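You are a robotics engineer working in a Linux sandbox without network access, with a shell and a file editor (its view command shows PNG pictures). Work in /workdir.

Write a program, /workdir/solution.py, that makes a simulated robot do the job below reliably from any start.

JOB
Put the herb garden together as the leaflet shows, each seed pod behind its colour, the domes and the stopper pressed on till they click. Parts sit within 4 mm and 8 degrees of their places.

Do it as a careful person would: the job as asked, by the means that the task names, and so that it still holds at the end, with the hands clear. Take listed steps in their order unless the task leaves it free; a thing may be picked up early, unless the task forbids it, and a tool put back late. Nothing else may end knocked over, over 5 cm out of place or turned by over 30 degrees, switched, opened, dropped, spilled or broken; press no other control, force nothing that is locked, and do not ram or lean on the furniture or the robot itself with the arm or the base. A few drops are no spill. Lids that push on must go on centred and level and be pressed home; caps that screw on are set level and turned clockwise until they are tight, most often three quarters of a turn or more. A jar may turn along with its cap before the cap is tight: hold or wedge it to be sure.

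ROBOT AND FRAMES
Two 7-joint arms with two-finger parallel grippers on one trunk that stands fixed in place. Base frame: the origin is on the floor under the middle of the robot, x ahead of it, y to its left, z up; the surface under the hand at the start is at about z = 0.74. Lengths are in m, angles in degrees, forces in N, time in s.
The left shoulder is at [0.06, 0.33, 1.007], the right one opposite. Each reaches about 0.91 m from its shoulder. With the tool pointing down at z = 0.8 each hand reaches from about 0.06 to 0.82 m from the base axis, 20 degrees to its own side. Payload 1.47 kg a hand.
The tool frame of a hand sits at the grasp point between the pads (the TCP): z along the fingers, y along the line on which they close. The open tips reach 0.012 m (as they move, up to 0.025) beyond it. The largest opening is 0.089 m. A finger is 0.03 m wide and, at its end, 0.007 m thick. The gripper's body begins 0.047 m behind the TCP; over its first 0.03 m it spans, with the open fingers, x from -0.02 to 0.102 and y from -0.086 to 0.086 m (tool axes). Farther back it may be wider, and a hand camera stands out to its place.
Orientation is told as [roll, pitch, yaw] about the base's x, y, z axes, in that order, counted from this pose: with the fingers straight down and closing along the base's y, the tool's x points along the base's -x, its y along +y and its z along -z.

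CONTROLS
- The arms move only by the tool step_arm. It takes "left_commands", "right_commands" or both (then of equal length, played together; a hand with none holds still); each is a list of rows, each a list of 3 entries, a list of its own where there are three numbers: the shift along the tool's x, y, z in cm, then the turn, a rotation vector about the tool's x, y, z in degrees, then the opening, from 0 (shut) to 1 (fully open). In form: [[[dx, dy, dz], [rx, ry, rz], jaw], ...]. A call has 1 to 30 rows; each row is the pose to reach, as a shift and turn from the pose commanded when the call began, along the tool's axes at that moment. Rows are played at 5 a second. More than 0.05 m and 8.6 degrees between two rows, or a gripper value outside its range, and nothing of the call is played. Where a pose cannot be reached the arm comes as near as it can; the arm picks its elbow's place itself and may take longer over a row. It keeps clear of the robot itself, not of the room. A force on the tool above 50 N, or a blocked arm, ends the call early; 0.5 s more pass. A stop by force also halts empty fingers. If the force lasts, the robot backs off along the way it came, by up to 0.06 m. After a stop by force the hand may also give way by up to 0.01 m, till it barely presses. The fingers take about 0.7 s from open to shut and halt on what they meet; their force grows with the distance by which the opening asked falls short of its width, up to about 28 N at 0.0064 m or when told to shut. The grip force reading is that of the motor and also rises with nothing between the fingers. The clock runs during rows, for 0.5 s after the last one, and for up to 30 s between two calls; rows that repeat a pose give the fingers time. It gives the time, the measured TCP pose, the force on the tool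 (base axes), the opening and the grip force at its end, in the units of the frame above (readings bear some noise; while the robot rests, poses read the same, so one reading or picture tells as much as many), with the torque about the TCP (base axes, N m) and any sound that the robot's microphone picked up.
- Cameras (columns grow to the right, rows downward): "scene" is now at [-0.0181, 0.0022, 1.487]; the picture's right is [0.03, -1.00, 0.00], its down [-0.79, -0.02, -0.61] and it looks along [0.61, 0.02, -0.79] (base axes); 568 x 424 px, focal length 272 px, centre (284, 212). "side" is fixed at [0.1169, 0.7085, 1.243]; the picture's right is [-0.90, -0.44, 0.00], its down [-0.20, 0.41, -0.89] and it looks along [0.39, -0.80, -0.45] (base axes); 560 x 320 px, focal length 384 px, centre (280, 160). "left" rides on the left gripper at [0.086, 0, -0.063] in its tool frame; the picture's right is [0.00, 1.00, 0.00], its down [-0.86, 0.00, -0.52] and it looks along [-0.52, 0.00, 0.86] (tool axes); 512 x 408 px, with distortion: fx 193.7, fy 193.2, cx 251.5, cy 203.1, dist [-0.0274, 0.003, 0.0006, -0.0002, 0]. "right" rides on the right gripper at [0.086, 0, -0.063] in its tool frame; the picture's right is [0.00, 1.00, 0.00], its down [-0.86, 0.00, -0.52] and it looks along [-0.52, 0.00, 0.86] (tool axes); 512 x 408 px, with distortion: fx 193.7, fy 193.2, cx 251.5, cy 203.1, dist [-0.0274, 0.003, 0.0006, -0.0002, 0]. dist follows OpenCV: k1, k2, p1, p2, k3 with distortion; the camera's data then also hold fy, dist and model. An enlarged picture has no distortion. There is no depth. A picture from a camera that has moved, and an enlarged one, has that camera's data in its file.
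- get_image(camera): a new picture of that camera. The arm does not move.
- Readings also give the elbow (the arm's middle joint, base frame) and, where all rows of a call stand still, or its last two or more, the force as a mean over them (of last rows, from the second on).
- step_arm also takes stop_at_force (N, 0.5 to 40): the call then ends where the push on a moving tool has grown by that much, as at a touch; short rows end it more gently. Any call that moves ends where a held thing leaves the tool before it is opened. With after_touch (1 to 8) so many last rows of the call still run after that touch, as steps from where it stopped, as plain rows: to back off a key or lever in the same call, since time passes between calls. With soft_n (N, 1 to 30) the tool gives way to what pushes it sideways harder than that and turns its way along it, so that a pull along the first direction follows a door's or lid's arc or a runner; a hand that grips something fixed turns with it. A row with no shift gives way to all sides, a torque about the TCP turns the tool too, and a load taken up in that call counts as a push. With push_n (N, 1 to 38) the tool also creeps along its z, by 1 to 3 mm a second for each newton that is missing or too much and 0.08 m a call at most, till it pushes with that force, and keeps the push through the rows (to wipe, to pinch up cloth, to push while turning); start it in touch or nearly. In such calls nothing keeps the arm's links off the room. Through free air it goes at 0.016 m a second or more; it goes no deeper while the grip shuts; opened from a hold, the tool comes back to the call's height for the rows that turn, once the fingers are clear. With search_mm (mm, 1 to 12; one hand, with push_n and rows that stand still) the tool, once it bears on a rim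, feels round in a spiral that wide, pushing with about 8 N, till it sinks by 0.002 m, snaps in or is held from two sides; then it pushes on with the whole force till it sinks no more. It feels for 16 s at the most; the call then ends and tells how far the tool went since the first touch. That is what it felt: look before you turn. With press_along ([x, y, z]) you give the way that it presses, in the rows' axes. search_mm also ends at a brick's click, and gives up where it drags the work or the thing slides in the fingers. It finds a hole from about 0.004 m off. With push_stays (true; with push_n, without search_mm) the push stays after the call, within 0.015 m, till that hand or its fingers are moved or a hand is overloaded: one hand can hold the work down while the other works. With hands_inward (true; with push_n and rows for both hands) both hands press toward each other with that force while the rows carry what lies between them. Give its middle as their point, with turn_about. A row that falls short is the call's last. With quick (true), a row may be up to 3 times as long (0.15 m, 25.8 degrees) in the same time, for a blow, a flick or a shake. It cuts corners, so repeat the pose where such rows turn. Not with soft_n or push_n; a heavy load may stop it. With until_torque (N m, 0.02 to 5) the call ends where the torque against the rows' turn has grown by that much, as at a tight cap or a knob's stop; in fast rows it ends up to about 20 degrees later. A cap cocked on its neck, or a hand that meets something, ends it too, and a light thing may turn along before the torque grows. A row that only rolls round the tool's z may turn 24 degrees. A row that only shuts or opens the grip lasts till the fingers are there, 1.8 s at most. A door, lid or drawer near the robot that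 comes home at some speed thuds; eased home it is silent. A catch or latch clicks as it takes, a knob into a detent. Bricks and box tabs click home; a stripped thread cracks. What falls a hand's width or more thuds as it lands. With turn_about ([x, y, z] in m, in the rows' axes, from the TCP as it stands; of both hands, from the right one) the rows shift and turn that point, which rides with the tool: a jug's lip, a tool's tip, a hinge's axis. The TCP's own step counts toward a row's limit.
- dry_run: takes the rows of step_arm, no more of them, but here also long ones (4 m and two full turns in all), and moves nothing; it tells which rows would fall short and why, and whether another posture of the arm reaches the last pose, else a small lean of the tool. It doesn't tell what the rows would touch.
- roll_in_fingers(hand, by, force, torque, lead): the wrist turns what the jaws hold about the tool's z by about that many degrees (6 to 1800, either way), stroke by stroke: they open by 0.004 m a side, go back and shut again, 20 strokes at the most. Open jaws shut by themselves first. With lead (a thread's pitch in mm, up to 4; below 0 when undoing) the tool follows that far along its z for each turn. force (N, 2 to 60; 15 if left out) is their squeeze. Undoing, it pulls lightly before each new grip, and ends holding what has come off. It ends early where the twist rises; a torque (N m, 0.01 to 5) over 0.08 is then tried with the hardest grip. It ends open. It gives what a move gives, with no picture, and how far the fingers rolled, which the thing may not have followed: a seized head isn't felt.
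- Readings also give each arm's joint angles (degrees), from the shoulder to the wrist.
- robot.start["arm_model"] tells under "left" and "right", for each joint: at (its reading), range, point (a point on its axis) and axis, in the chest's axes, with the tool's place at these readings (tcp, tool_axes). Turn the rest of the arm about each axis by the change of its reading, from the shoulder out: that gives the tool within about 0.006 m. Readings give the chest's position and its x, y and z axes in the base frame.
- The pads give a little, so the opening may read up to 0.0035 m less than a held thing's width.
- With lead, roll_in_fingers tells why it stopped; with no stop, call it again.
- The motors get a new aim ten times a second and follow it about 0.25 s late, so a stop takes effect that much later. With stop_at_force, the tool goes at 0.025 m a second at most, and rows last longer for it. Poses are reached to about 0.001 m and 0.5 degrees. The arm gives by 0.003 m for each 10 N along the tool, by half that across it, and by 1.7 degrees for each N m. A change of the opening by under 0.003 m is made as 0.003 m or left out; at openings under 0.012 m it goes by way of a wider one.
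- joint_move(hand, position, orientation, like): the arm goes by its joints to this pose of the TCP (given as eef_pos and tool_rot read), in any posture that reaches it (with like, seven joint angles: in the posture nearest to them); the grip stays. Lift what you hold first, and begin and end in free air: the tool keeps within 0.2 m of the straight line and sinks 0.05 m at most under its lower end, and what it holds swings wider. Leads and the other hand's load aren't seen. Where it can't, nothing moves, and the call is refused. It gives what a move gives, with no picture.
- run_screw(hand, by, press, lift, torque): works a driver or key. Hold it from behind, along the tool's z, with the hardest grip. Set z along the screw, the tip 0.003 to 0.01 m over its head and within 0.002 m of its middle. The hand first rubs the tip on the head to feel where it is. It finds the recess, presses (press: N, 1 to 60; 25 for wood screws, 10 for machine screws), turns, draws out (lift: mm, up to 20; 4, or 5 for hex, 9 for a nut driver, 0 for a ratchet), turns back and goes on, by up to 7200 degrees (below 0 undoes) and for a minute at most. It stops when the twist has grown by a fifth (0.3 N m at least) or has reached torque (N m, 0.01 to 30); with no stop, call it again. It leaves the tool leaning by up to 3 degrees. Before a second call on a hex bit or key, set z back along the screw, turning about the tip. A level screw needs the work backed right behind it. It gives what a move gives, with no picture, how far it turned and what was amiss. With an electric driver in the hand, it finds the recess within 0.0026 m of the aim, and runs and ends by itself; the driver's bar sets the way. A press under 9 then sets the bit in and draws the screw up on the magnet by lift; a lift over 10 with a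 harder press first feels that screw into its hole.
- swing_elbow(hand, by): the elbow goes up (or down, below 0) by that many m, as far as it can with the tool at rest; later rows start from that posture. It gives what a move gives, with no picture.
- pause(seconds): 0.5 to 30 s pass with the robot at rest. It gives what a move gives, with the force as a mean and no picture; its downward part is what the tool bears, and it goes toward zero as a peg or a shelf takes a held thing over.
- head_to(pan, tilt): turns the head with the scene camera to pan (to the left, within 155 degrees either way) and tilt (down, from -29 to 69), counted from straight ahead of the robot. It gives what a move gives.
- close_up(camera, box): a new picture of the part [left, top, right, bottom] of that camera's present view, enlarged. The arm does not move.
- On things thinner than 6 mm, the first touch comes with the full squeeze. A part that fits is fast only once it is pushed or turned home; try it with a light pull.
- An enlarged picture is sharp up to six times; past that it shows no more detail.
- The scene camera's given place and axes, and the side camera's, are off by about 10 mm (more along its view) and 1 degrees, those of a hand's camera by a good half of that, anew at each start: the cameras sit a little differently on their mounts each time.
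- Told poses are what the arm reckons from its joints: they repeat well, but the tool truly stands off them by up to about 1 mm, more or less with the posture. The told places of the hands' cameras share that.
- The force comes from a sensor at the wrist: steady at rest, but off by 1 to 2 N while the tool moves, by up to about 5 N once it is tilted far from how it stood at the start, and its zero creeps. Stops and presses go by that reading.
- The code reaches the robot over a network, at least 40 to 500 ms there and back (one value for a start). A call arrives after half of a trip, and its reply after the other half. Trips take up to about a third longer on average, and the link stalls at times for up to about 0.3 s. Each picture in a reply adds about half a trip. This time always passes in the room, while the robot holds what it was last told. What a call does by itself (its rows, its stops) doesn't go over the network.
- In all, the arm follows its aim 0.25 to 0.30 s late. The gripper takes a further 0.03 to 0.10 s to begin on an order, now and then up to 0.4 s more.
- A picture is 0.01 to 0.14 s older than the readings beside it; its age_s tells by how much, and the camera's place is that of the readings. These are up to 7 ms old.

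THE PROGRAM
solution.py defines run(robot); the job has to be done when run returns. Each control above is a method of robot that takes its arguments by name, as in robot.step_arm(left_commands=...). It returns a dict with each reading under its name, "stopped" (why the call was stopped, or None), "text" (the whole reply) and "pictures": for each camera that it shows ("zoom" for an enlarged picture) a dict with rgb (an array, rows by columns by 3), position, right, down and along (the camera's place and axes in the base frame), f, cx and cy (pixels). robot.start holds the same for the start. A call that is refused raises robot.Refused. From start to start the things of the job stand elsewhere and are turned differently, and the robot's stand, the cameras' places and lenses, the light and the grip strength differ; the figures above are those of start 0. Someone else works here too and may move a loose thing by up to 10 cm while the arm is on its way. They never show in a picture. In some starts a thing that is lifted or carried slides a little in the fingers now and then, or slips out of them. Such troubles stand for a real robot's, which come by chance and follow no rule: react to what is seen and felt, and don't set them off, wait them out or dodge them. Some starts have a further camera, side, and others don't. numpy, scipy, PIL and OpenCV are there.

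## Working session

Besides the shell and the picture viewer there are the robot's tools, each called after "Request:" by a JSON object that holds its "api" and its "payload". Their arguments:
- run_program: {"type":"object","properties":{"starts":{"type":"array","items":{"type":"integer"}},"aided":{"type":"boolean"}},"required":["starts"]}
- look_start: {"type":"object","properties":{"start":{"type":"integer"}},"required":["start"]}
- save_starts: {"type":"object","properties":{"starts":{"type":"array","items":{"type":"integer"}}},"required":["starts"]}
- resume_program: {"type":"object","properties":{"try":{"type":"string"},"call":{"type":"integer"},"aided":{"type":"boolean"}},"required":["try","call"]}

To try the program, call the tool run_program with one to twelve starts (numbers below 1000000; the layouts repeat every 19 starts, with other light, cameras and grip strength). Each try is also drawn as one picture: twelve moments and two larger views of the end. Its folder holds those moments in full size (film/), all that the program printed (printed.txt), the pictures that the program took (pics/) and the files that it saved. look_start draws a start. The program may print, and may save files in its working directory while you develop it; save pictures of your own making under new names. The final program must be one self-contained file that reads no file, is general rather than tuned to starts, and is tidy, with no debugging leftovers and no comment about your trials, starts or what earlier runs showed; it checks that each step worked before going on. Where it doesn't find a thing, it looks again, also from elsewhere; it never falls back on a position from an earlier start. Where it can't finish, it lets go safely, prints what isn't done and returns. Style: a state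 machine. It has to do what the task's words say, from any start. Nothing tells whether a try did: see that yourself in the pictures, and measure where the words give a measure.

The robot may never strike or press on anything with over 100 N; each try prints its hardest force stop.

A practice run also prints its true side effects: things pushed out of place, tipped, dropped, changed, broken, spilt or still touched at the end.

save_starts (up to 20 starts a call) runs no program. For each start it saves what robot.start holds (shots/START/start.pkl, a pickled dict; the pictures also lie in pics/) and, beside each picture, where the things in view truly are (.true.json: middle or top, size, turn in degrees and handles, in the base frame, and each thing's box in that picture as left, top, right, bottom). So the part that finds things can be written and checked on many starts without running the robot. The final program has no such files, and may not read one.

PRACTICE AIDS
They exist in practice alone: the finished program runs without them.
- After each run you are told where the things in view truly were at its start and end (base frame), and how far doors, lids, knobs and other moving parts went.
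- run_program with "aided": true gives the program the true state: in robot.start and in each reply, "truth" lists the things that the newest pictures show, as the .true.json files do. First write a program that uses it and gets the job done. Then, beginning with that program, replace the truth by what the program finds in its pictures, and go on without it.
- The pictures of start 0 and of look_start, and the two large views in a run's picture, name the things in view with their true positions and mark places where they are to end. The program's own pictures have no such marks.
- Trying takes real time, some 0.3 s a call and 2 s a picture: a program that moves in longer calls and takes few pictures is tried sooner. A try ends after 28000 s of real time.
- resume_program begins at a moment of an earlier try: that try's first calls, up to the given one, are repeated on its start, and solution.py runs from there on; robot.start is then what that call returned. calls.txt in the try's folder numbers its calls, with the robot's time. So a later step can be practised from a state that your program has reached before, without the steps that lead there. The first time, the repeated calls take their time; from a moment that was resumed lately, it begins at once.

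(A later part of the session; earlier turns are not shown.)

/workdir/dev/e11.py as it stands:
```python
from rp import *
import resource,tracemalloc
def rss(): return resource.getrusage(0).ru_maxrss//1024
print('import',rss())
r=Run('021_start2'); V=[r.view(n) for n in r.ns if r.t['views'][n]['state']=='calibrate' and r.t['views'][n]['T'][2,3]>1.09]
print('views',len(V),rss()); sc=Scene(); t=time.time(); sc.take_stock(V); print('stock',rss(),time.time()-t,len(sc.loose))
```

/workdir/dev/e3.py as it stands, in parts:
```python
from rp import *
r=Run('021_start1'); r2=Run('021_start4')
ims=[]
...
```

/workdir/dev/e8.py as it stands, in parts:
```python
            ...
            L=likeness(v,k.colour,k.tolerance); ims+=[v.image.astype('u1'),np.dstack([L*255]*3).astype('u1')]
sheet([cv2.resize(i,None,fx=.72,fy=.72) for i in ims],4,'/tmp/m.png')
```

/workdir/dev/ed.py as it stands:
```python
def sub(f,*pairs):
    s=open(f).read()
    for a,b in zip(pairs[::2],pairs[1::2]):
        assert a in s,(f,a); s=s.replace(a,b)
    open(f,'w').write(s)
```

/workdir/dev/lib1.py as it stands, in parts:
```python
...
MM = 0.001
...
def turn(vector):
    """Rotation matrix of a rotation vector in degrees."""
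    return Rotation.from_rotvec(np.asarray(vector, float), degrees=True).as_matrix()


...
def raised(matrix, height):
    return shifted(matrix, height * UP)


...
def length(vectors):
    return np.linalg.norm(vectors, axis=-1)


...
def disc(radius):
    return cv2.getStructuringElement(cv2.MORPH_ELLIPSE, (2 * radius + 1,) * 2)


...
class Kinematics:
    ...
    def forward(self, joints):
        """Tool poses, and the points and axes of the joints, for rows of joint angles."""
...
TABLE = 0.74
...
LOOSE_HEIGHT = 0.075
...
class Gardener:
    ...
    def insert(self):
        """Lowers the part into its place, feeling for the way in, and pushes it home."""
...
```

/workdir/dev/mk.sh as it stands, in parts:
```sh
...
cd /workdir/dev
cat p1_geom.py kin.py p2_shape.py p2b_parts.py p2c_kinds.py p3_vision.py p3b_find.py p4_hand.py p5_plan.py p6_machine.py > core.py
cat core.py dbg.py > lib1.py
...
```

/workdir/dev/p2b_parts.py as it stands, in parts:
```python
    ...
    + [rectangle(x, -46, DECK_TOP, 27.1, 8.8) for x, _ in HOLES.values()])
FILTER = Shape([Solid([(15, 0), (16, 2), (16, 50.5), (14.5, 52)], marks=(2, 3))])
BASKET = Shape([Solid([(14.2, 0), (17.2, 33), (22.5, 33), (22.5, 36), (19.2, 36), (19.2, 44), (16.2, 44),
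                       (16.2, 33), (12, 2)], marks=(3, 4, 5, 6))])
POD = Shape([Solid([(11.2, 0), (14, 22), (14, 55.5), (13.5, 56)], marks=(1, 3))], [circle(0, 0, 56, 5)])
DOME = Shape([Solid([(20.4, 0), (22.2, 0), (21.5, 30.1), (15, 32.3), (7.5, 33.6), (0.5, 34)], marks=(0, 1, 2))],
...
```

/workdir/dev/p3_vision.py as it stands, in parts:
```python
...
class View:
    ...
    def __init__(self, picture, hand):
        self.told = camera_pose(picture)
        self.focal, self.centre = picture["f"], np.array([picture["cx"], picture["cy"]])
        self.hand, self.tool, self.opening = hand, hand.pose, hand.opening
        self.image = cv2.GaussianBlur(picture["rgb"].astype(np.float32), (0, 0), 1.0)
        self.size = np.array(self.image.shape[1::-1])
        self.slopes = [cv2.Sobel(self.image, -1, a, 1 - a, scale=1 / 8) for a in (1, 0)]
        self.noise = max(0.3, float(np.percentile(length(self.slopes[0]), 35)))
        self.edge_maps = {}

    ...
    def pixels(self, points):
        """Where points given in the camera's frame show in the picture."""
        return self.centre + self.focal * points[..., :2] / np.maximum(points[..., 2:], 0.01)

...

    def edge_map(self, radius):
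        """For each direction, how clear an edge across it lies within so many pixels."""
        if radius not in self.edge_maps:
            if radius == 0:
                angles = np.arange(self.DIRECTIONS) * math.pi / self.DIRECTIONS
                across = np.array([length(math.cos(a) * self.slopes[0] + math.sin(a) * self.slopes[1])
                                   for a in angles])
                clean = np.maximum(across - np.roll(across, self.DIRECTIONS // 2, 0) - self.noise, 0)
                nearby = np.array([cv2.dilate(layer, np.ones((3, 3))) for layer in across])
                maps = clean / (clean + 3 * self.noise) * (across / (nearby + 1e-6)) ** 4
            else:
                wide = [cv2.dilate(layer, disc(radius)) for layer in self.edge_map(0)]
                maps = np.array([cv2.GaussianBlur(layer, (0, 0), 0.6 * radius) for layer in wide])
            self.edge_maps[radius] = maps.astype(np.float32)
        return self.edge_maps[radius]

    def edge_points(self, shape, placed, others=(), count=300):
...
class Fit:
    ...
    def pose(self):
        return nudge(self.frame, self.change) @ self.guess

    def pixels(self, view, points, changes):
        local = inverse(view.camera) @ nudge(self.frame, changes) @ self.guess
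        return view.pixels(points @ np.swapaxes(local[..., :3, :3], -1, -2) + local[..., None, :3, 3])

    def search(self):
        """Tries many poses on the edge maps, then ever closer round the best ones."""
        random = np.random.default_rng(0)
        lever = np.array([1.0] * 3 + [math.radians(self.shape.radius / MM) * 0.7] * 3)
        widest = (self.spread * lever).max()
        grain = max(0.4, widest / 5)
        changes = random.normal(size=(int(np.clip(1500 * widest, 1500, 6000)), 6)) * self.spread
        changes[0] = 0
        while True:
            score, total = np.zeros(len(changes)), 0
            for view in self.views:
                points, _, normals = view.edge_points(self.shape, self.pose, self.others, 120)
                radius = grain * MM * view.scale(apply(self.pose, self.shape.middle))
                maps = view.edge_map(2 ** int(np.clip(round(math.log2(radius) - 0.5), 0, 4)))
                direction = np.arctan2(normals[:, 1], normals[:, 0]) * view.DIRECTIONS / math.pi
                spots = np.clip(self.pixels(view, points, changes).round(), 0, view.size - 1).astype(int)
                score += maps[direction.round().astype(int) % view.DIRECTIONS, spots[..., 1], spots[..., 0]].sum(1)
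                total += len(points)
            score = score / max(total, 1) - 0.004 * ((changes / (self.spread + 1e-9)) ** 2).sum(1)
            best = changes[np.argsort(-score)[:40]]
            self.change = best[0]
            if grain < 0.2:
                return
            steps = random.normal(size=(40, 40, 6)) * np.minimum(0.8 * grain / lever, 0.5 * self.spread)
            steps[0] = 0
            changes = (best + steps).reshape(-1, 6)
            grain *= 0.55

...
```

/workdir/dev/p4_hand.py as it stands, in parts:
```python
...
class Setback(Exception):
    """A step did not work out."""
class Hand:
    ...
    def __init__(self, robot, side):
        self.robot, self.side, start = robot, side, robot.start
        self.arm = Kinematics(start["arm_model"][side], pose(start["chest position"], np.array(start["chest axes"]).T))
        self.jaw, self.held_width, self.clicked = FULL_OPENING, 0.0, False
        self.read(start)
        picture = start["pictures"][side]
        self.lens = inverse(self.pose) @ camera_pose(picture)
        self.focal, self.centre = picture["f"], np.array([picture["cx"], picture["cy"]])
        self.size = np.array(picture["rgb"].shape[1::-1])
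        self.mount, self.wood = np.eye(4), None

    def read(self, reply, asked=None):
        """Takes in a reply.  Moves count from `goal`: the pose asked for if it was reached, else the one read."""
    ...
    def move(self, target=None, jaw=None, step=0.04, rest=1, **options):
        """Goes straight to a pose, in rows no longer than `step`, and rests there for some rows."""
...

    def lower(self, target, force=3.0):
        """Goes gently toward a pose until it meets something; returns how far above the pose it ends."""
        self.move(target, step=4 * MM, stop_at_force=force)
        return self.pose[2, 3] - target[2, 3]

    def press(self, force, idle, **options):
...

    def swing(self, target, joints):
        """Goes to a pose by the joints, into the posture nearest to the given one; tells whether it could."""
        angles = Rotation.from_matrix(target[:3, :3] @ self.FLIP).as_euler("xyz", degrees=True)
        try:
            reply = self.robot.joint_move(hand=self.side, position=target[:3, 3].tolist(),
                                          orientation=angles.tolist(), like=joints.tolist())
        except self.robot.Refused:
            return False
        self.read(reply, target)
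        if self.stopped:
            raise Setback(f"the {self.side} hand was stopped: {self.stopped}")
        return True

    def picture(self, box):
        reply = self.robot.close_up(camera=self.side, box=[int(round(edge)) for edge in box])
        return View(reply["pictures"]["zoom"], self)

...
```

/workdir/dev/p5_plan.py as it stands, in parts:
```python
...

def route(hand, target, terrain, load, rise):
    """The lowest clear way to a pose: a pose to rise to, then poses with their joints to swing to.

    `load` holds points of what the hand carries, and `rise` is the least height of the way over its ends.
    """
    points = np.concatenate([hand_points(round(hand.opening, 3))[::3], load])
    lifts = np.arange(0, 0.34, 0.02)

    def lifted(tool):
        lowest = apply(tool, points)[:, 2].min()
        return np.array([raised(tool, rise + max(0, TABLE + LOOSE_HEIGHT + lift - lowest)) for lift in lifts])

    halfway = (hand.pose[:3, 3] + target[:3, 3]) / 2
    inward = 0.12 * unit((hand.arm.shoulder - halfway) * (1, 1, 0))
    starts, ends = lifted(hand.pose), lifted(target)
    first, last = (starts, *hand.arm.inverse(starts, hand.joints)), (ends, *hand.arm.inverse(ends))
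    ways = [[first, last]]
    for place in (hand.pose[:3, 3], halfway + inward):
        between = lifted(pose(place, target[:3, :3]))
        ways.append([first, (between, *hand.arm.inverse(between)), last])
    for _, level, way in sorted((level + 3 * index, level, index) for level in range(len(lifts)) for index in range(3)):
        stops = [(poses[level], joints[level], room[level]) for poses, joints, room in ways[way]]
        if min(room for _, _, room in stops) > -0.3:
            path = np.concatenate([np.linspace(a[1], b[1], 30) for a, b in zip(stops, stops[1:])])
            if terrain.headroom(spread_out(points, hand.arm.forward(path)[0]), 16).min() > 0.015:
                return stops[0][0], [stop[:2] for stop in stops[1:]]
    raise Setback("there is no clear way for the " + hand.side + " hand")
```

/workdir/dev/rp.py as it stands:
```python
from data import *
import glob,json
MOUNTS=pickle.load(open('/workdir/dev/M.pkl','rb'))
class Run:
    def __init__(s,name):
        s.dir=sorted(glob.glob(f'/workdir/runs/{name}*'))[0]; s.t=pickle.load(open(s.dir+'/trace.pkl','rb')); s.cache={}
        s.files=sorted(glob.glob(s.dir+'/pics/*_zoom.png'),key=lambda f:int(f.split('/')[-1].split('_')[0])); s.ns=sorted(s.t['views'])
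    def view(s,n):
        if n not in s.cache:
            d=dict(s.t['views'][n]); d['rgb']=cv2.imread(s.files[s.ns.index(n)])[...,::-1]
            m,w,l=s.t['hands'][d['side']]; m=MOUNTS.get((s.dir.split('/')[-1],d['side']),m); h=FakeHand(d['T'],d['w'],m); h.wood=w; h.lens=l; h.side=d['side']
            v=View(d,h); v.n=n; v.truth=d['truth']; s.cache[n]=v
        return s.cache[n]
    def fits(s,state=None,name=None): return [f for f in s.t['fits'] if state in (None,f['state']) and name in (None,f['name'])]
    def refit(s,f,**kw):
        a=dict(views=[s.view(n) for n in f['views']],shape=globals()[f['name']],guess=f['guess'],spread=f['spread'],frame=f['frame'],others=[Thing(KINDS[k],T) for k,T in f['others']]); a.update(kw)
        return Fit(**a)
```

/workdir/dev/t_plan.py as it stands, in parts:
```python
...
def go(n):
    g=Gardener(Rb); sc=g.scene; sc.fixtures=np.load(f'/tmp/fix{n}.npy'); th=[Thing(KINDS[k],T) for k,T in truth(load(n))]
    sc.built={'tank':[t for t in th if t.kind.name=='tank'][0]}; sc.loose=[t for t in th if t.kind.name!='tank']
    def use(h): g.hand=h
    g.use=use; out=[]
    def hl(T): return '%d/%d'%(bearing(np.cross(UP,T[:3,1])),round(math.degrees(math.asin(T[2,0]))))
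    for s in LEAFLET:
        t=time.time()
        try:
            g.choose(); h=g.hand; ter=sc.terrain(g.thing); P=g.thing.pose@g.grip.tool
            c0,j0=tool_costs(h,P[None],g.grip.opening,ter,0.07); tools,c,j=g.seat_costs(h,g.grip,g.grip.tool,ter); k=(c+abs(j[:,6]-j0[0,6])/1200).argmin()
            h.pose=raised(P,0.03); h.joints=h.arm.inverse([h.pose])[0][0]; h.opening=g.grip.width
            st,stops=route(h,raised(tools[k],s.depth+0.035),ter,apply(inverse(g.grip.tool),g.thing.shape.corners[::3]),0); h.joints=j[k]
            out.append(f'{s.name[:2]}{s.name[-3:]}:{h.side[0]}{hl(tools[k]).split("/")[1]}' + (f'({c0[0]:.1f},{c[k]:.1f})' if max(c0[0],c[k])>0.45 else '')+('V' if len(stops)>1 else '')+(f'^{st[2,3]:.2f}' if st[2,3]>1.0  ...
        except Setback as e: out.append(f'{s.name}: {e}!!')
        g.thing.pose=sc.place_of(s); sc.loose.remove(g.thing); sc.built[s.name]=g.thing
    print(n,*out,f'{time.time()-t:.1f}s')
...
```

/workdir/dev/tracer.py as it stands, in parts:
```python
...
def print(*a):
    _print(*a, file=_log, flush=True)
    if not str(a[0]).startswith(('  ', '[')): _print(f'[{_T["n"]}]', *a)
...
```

```bash
cd /workdir/dev
python - <<'E'
from ed import sub
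sub('p5_plan.py','def route(hand, target, terrain, load, rise):','def route(hand, target, terrain, load):',
'''then poses with their joints to swing to.

    `load` holds points of what the hand carries, and `rise` is the least height of the way over its ends.
    """''','''then poses with their joints to swing to."""''','rise + max(0, TABLE + LOOSE_HEIGHT + lift - lowest)','max(0, TABLE + LOOSE_HEIGHT + lift - lowest)')
sub('t_plan.py','g.thing.shape.corners[::3]),0)','g.thing.shape.corners[::3]))')
sub('p4_hand.py','''    def swing(self, target, joints):
        """Goes to a pose by the joints, into the posture nearest to the given one; tells whether it could."""''',
'''    def swing(self, target, joints, splits=3):
        """Goes to a pose by the joints, into the posture nearest to the given one, if need be in stages."""''',
'''            return False
        self.read(reply, target)
        if self.stopped:
            raise Setback(f"the {self.side} hand was stopped: {self.stopped}")
        return True
''','''            if not splits:
                return self.move(target)
            halfway = (self.joints + joints) / 2
            self.swing(self.arm.forward(halfway[None])[0][0], halfway, splits - 1)
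            return self.swing(target, joints, splits - 1)
        self.read(reply, target)
        if self.stopped:
            raise Setback(f"the {self.side} hand was stopped: {self.stopped}")
''',
'''        """Goes gently toward a pose until it meets something; returns how far above the pose it ends."""
        self.move(target, step=4 * MM, stop_at_force=force)
        return self.pose[2, 3] - target[2, 3]
''','''        """Goes gently straight down toward a height; tells whether it met something on the way."""
        self.move(raised(self.goal, height - self.goal[2, 3]), step=4 * MM, stop_at_force=force)
        return bool(self.stopped)
''','def lower(self, target, force=3.0):','def lower(self, height, force=3.0):',
'''        self.mount, self.wood = np.eye(4), None
''','''        self.mount, self.wood, self.calibrated = np.eye(4), None, False

    @property
    def height(self):
        return self.pose[2, 3]
''')
sub('p3_vision.py','''        self.slopes = [cv2.Sobel(self.image, -1, a, 1 - a, scale=1 / 8) for a in (1, 0)]
        self.noise = max(0.3, float(np.percentile(length(self.slopes[0]), 35)))
''','''        self.noise = max(0.3, float(np.percentile(length(self.slope(0)), 35)))
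''','''    def edge_map(self, radius):
        """For each direction, how clear an edge across it lies within so many pixels."""
        if radius not in self.edge_maps:
            if radius == 0:
                angles = np.arange(self.DIRECTIONS) * math.pi / self.DIRECTIONS
                across = np.array([length(math.cos(a) * self.slopes[0] + math.sin(a) * self.slopes[1])
                                   for a in angles])
                clean = np.maximum(across - np.roll(across, self.DIRECTIONS // 2, 0) - self.noise, 0)
                nearby = np.array([cv2.dilate(layer, np.ones((3, 3))) for layer in across])
                maps = clean / (clean + 3 * self.noise) * (across / (nearby + 1e-6)) ** 4
            else:
                wide = [cv2.dilate(layer, disc(radius)) for layer in self.edge_map(0)]
                maps = np.array([cv2.GaussianBlur(layer, (0, 0), 0.6 * radius) for layer in wide])
            self.edge_maps[radius] = maps.astype(np.float32)
        return self.edge_maps[radius]
''','''    def slope(self, angle):
        """How fast the colours change along a direction (radians) in the picture."""
        kernel = np.outer((1, 2, 1), (-1, 0, 1)) / 8
        return cv2.filter2D(self.image, -1, math.cos(angle) * kernel + math.sin(angle) * kernel.T)

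    def edge_map(self, radius):
        """For each direction, how clear (0 to 255) an edge across it lies within so many pixels."""
        if radius not in self.edge_maps:
            if radius == 0:
                across = [length(self.slope(k * math.pi / self.DIRECTIONS)) for k in range(self.DIRECTIONS)]
                maps = []
                for k, layer in enumerate(across):
                    clean = np.maximum(layer - across[k - self.DIRECTIONS // 2] - self.noise, 0)
                    ridge = layer / (cv2.dilate(layer, np.ones((3, 3))) + 1e-6)
                    maps.append(255 * clean / (clean + 3 * self.noise) * ridge ** 4)
            else:
                maps = [cv2.GaussianBlur(cv2.dilate(layer, disc(radius)), (0, 0), 0.6 * radius)
                        for layer in self.edge_map(0)]
            self.edge_maps[radius] = np.array(maps, np.uint8)
        return self.edge_maps[radius]
''','''                direction = np.arctan2(normals[:, 1], normals[:, 0]) * view.DIRECTIONS / math.pi
                spots = np.clip(self.pixels(view, points, changes).round(), 0, view.size - 1).astype(int)
                score += maps[direction.round().astype(int) % view.DIRECTIONS, spots[..., 1], spots[..., 0]].sum(1)
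''','''                direction = np.arctan2(normals[:, 1], normals[:, 0]) * view.DIRECTIONS / math.pi
                direction = direction.round().astype(int) % view.DIRECTIONS
                for part in np.array_split(np.arange(len(changes)), len(changes) // 750):
                    spots = np.clip(self.pixels(view, points, changes[part]) + 0.5, 0, view.size - 1).astype(int)
                    score[part] += maps[direction, spots[..., 1], spots[..., 0]].sum(1) / 255
''')
sub('p2b_parts.py','[(15, 0), (16, 2), (16, 50.5), (14.5, 52)]','[(15.1, 0), (16.1, 2), (16.1, 50.5), (14.6, 52)]','[(11.2, 0), (14, 22), (14, 55.5), (13.5, 56)]','[(11.3, 0), (14.1, 22), (14.1, 55.5), (13.6, 56)]')
E
./mk.sh; cat > e13.py <<'E'
from rp import *
# flipped vs upright quality in approach views
out={}
for d in sorted(glob.glob('/workdir/runs/021_*'))+['023_start7','023_start10','023_start18']:
    r=Run(d.split('/')[-1])
    for f in r.fits('approach'):
        if f['name'] in('DECK','LAMP','POST'): continue
        sh=globals()[f['name']]; a=r.refit(f,spread=(3,3,2,0,0,0)); b=r.refit(f,spread=(3,3,2,0,0,0),guess=f['guess']@pose(sh.middle,turn((0,180,0)))@pose(-sh.middle))
        out.setdefault(f['name'],[]).append((a.quality,b.quality/a.quality,a.count,b.count))
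    r.cache={}
for k,v in out.items(): v=np.array(v); print(k,len(v),v.min(0),v.mean(0),v.max(0))
E
python e13.py; python e11.py; python - <<'E'
import sys; sys.path.insert(0,'/workdir/dev')
from rp import *
r=Run('021_start1'); a=cv2.imread(r.files[r.ns.index(86)])[150:408,130:390]; b=cv2.imread(r.files[r.ns.index(78)])[80:338,130:390]
r=Run('021_start0'); n=r.fits('align','FILTER')[1]['n']; c=cv2.imread(r.files[r.ns.index(n)])[150:408,130:390]
cv2.imwrite('/tmp/m.png',np.uint8(np.clip(cv2.resize(np.hstack([a,b,c]),None,fx=1.8,fy=1.8,interpolation=cv2.INTER_CUBIC)*1.6,0,255)))
E
```

```text
FILTER 12 [  0.52   0.95 222.   133.  ] [  0.59   1.03 224.33 134.33] [  0.65   1.12 226.   136.  ]
BASKET 34 [  0.5    0.38 320.   142.  ] [  0.59   0.46 327.62 145.71] [  0.7    0.53 337.   159.  ]
POD 33 [  0.61   0.34 223.   155.  ] [  0.73   0.42 229.52 156.33] [  0.84   0.54 232.   158.  ]
DOME 29 [  0.4    0.54 391.   380.  ] [  0.54   0.63 396.34 390.9 ] [  0.65   0.76 403.   396.  ]
STOPPER 6 [  0.65   0.69 139.   112.  ] [  0.75   0.78 140.5  114.33] [  0.81   0.92 142.   117.  ]
import 101
views 4 116
stock 249 25.009608030319214 14
```

View /tmp/m.png

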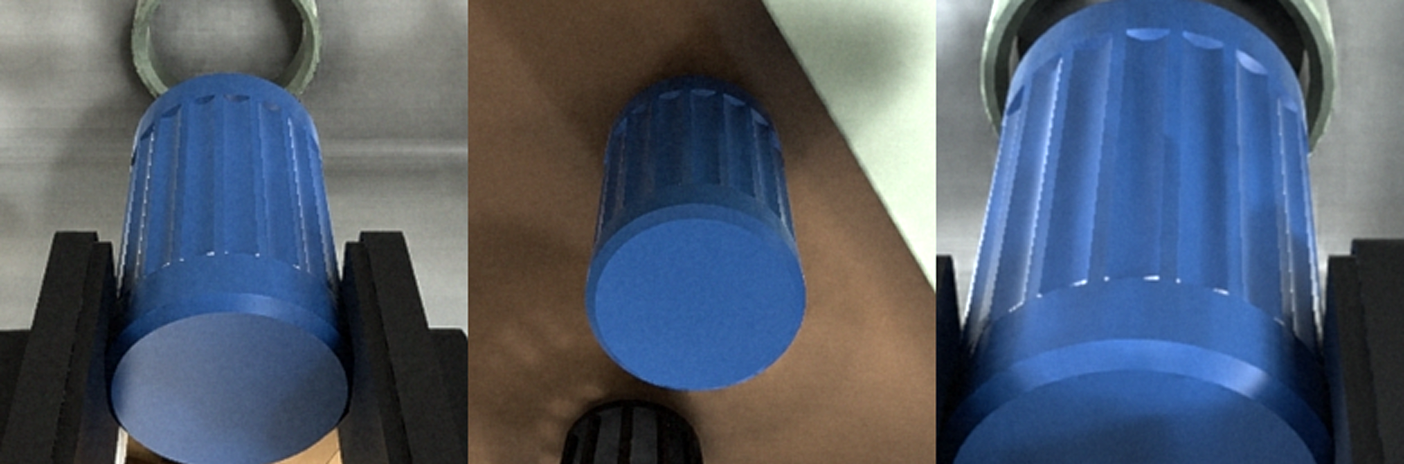

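```bash
cd /workdir/dev; wc -l *.py mk.sh; cat mk.sh
```

```text
    37 arm0.py
    37 base0.py
    21 c1.py
  1314 core.py
    22 data.py
    17 dbg.py
     0 dbg1.py
    16 e1.py
    14 e10.py
     6 e11.py
     6 e12.py
    11 e13.py
    16 e2.py
    10 e3.py
    45 e4.py
    15 e5.py
    16 e6.py
    30 e7.py
    11 e8.py
    18 e9.py
     5 ed.py
    30 g1.py
    62 kin.py
   211 lib0.py
  1331 lib1.py
     8 m1.py
    11 m2.py
    10 m3.py
    14 m4.py
    10 m5.py
    17 m6.py
    24 m7.py
    27 m8.py
    46 meas.py
    12 mont.py
    84 p1_geom.py
   102 p2_shape.py
    62 p2b_parts.py
   124 p2c_kinds.py
   189 p3_vision.py
   148 p3b_find.py
    99 p4_hand.py
   111 p5_plan.py
   333 p6_machine.py
    21 r1.py
    11 r2.py
    37 r3.py
    31 r4.py
    24 r5.py
    33 r6.py
    36 r7.py
    17 rp.py
     6 t.py
    25 t1.py
    13 t_cal.py
    16 t_find.py
    10 t_mask.py
    22 t_plan.py
    16 t_reach.py
    21 t_terr.py
    85 tracer.py
    33 vw0.py
    65 x1.py
    18 x2.py
     5 mk.sh
  5277 total
#!/bin/bash
cd /workdir/dev
cat p1_geom.py kin.py p2_shape.py p2b_parts.py p2c_kinds.py p3_vision.py p3b_find.py p4_hand.py p5_plan.py p6_machine.py > core.py
cat core.py dbg.py > lib1.py
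cat core.py tracer.py > ../solution.py
```

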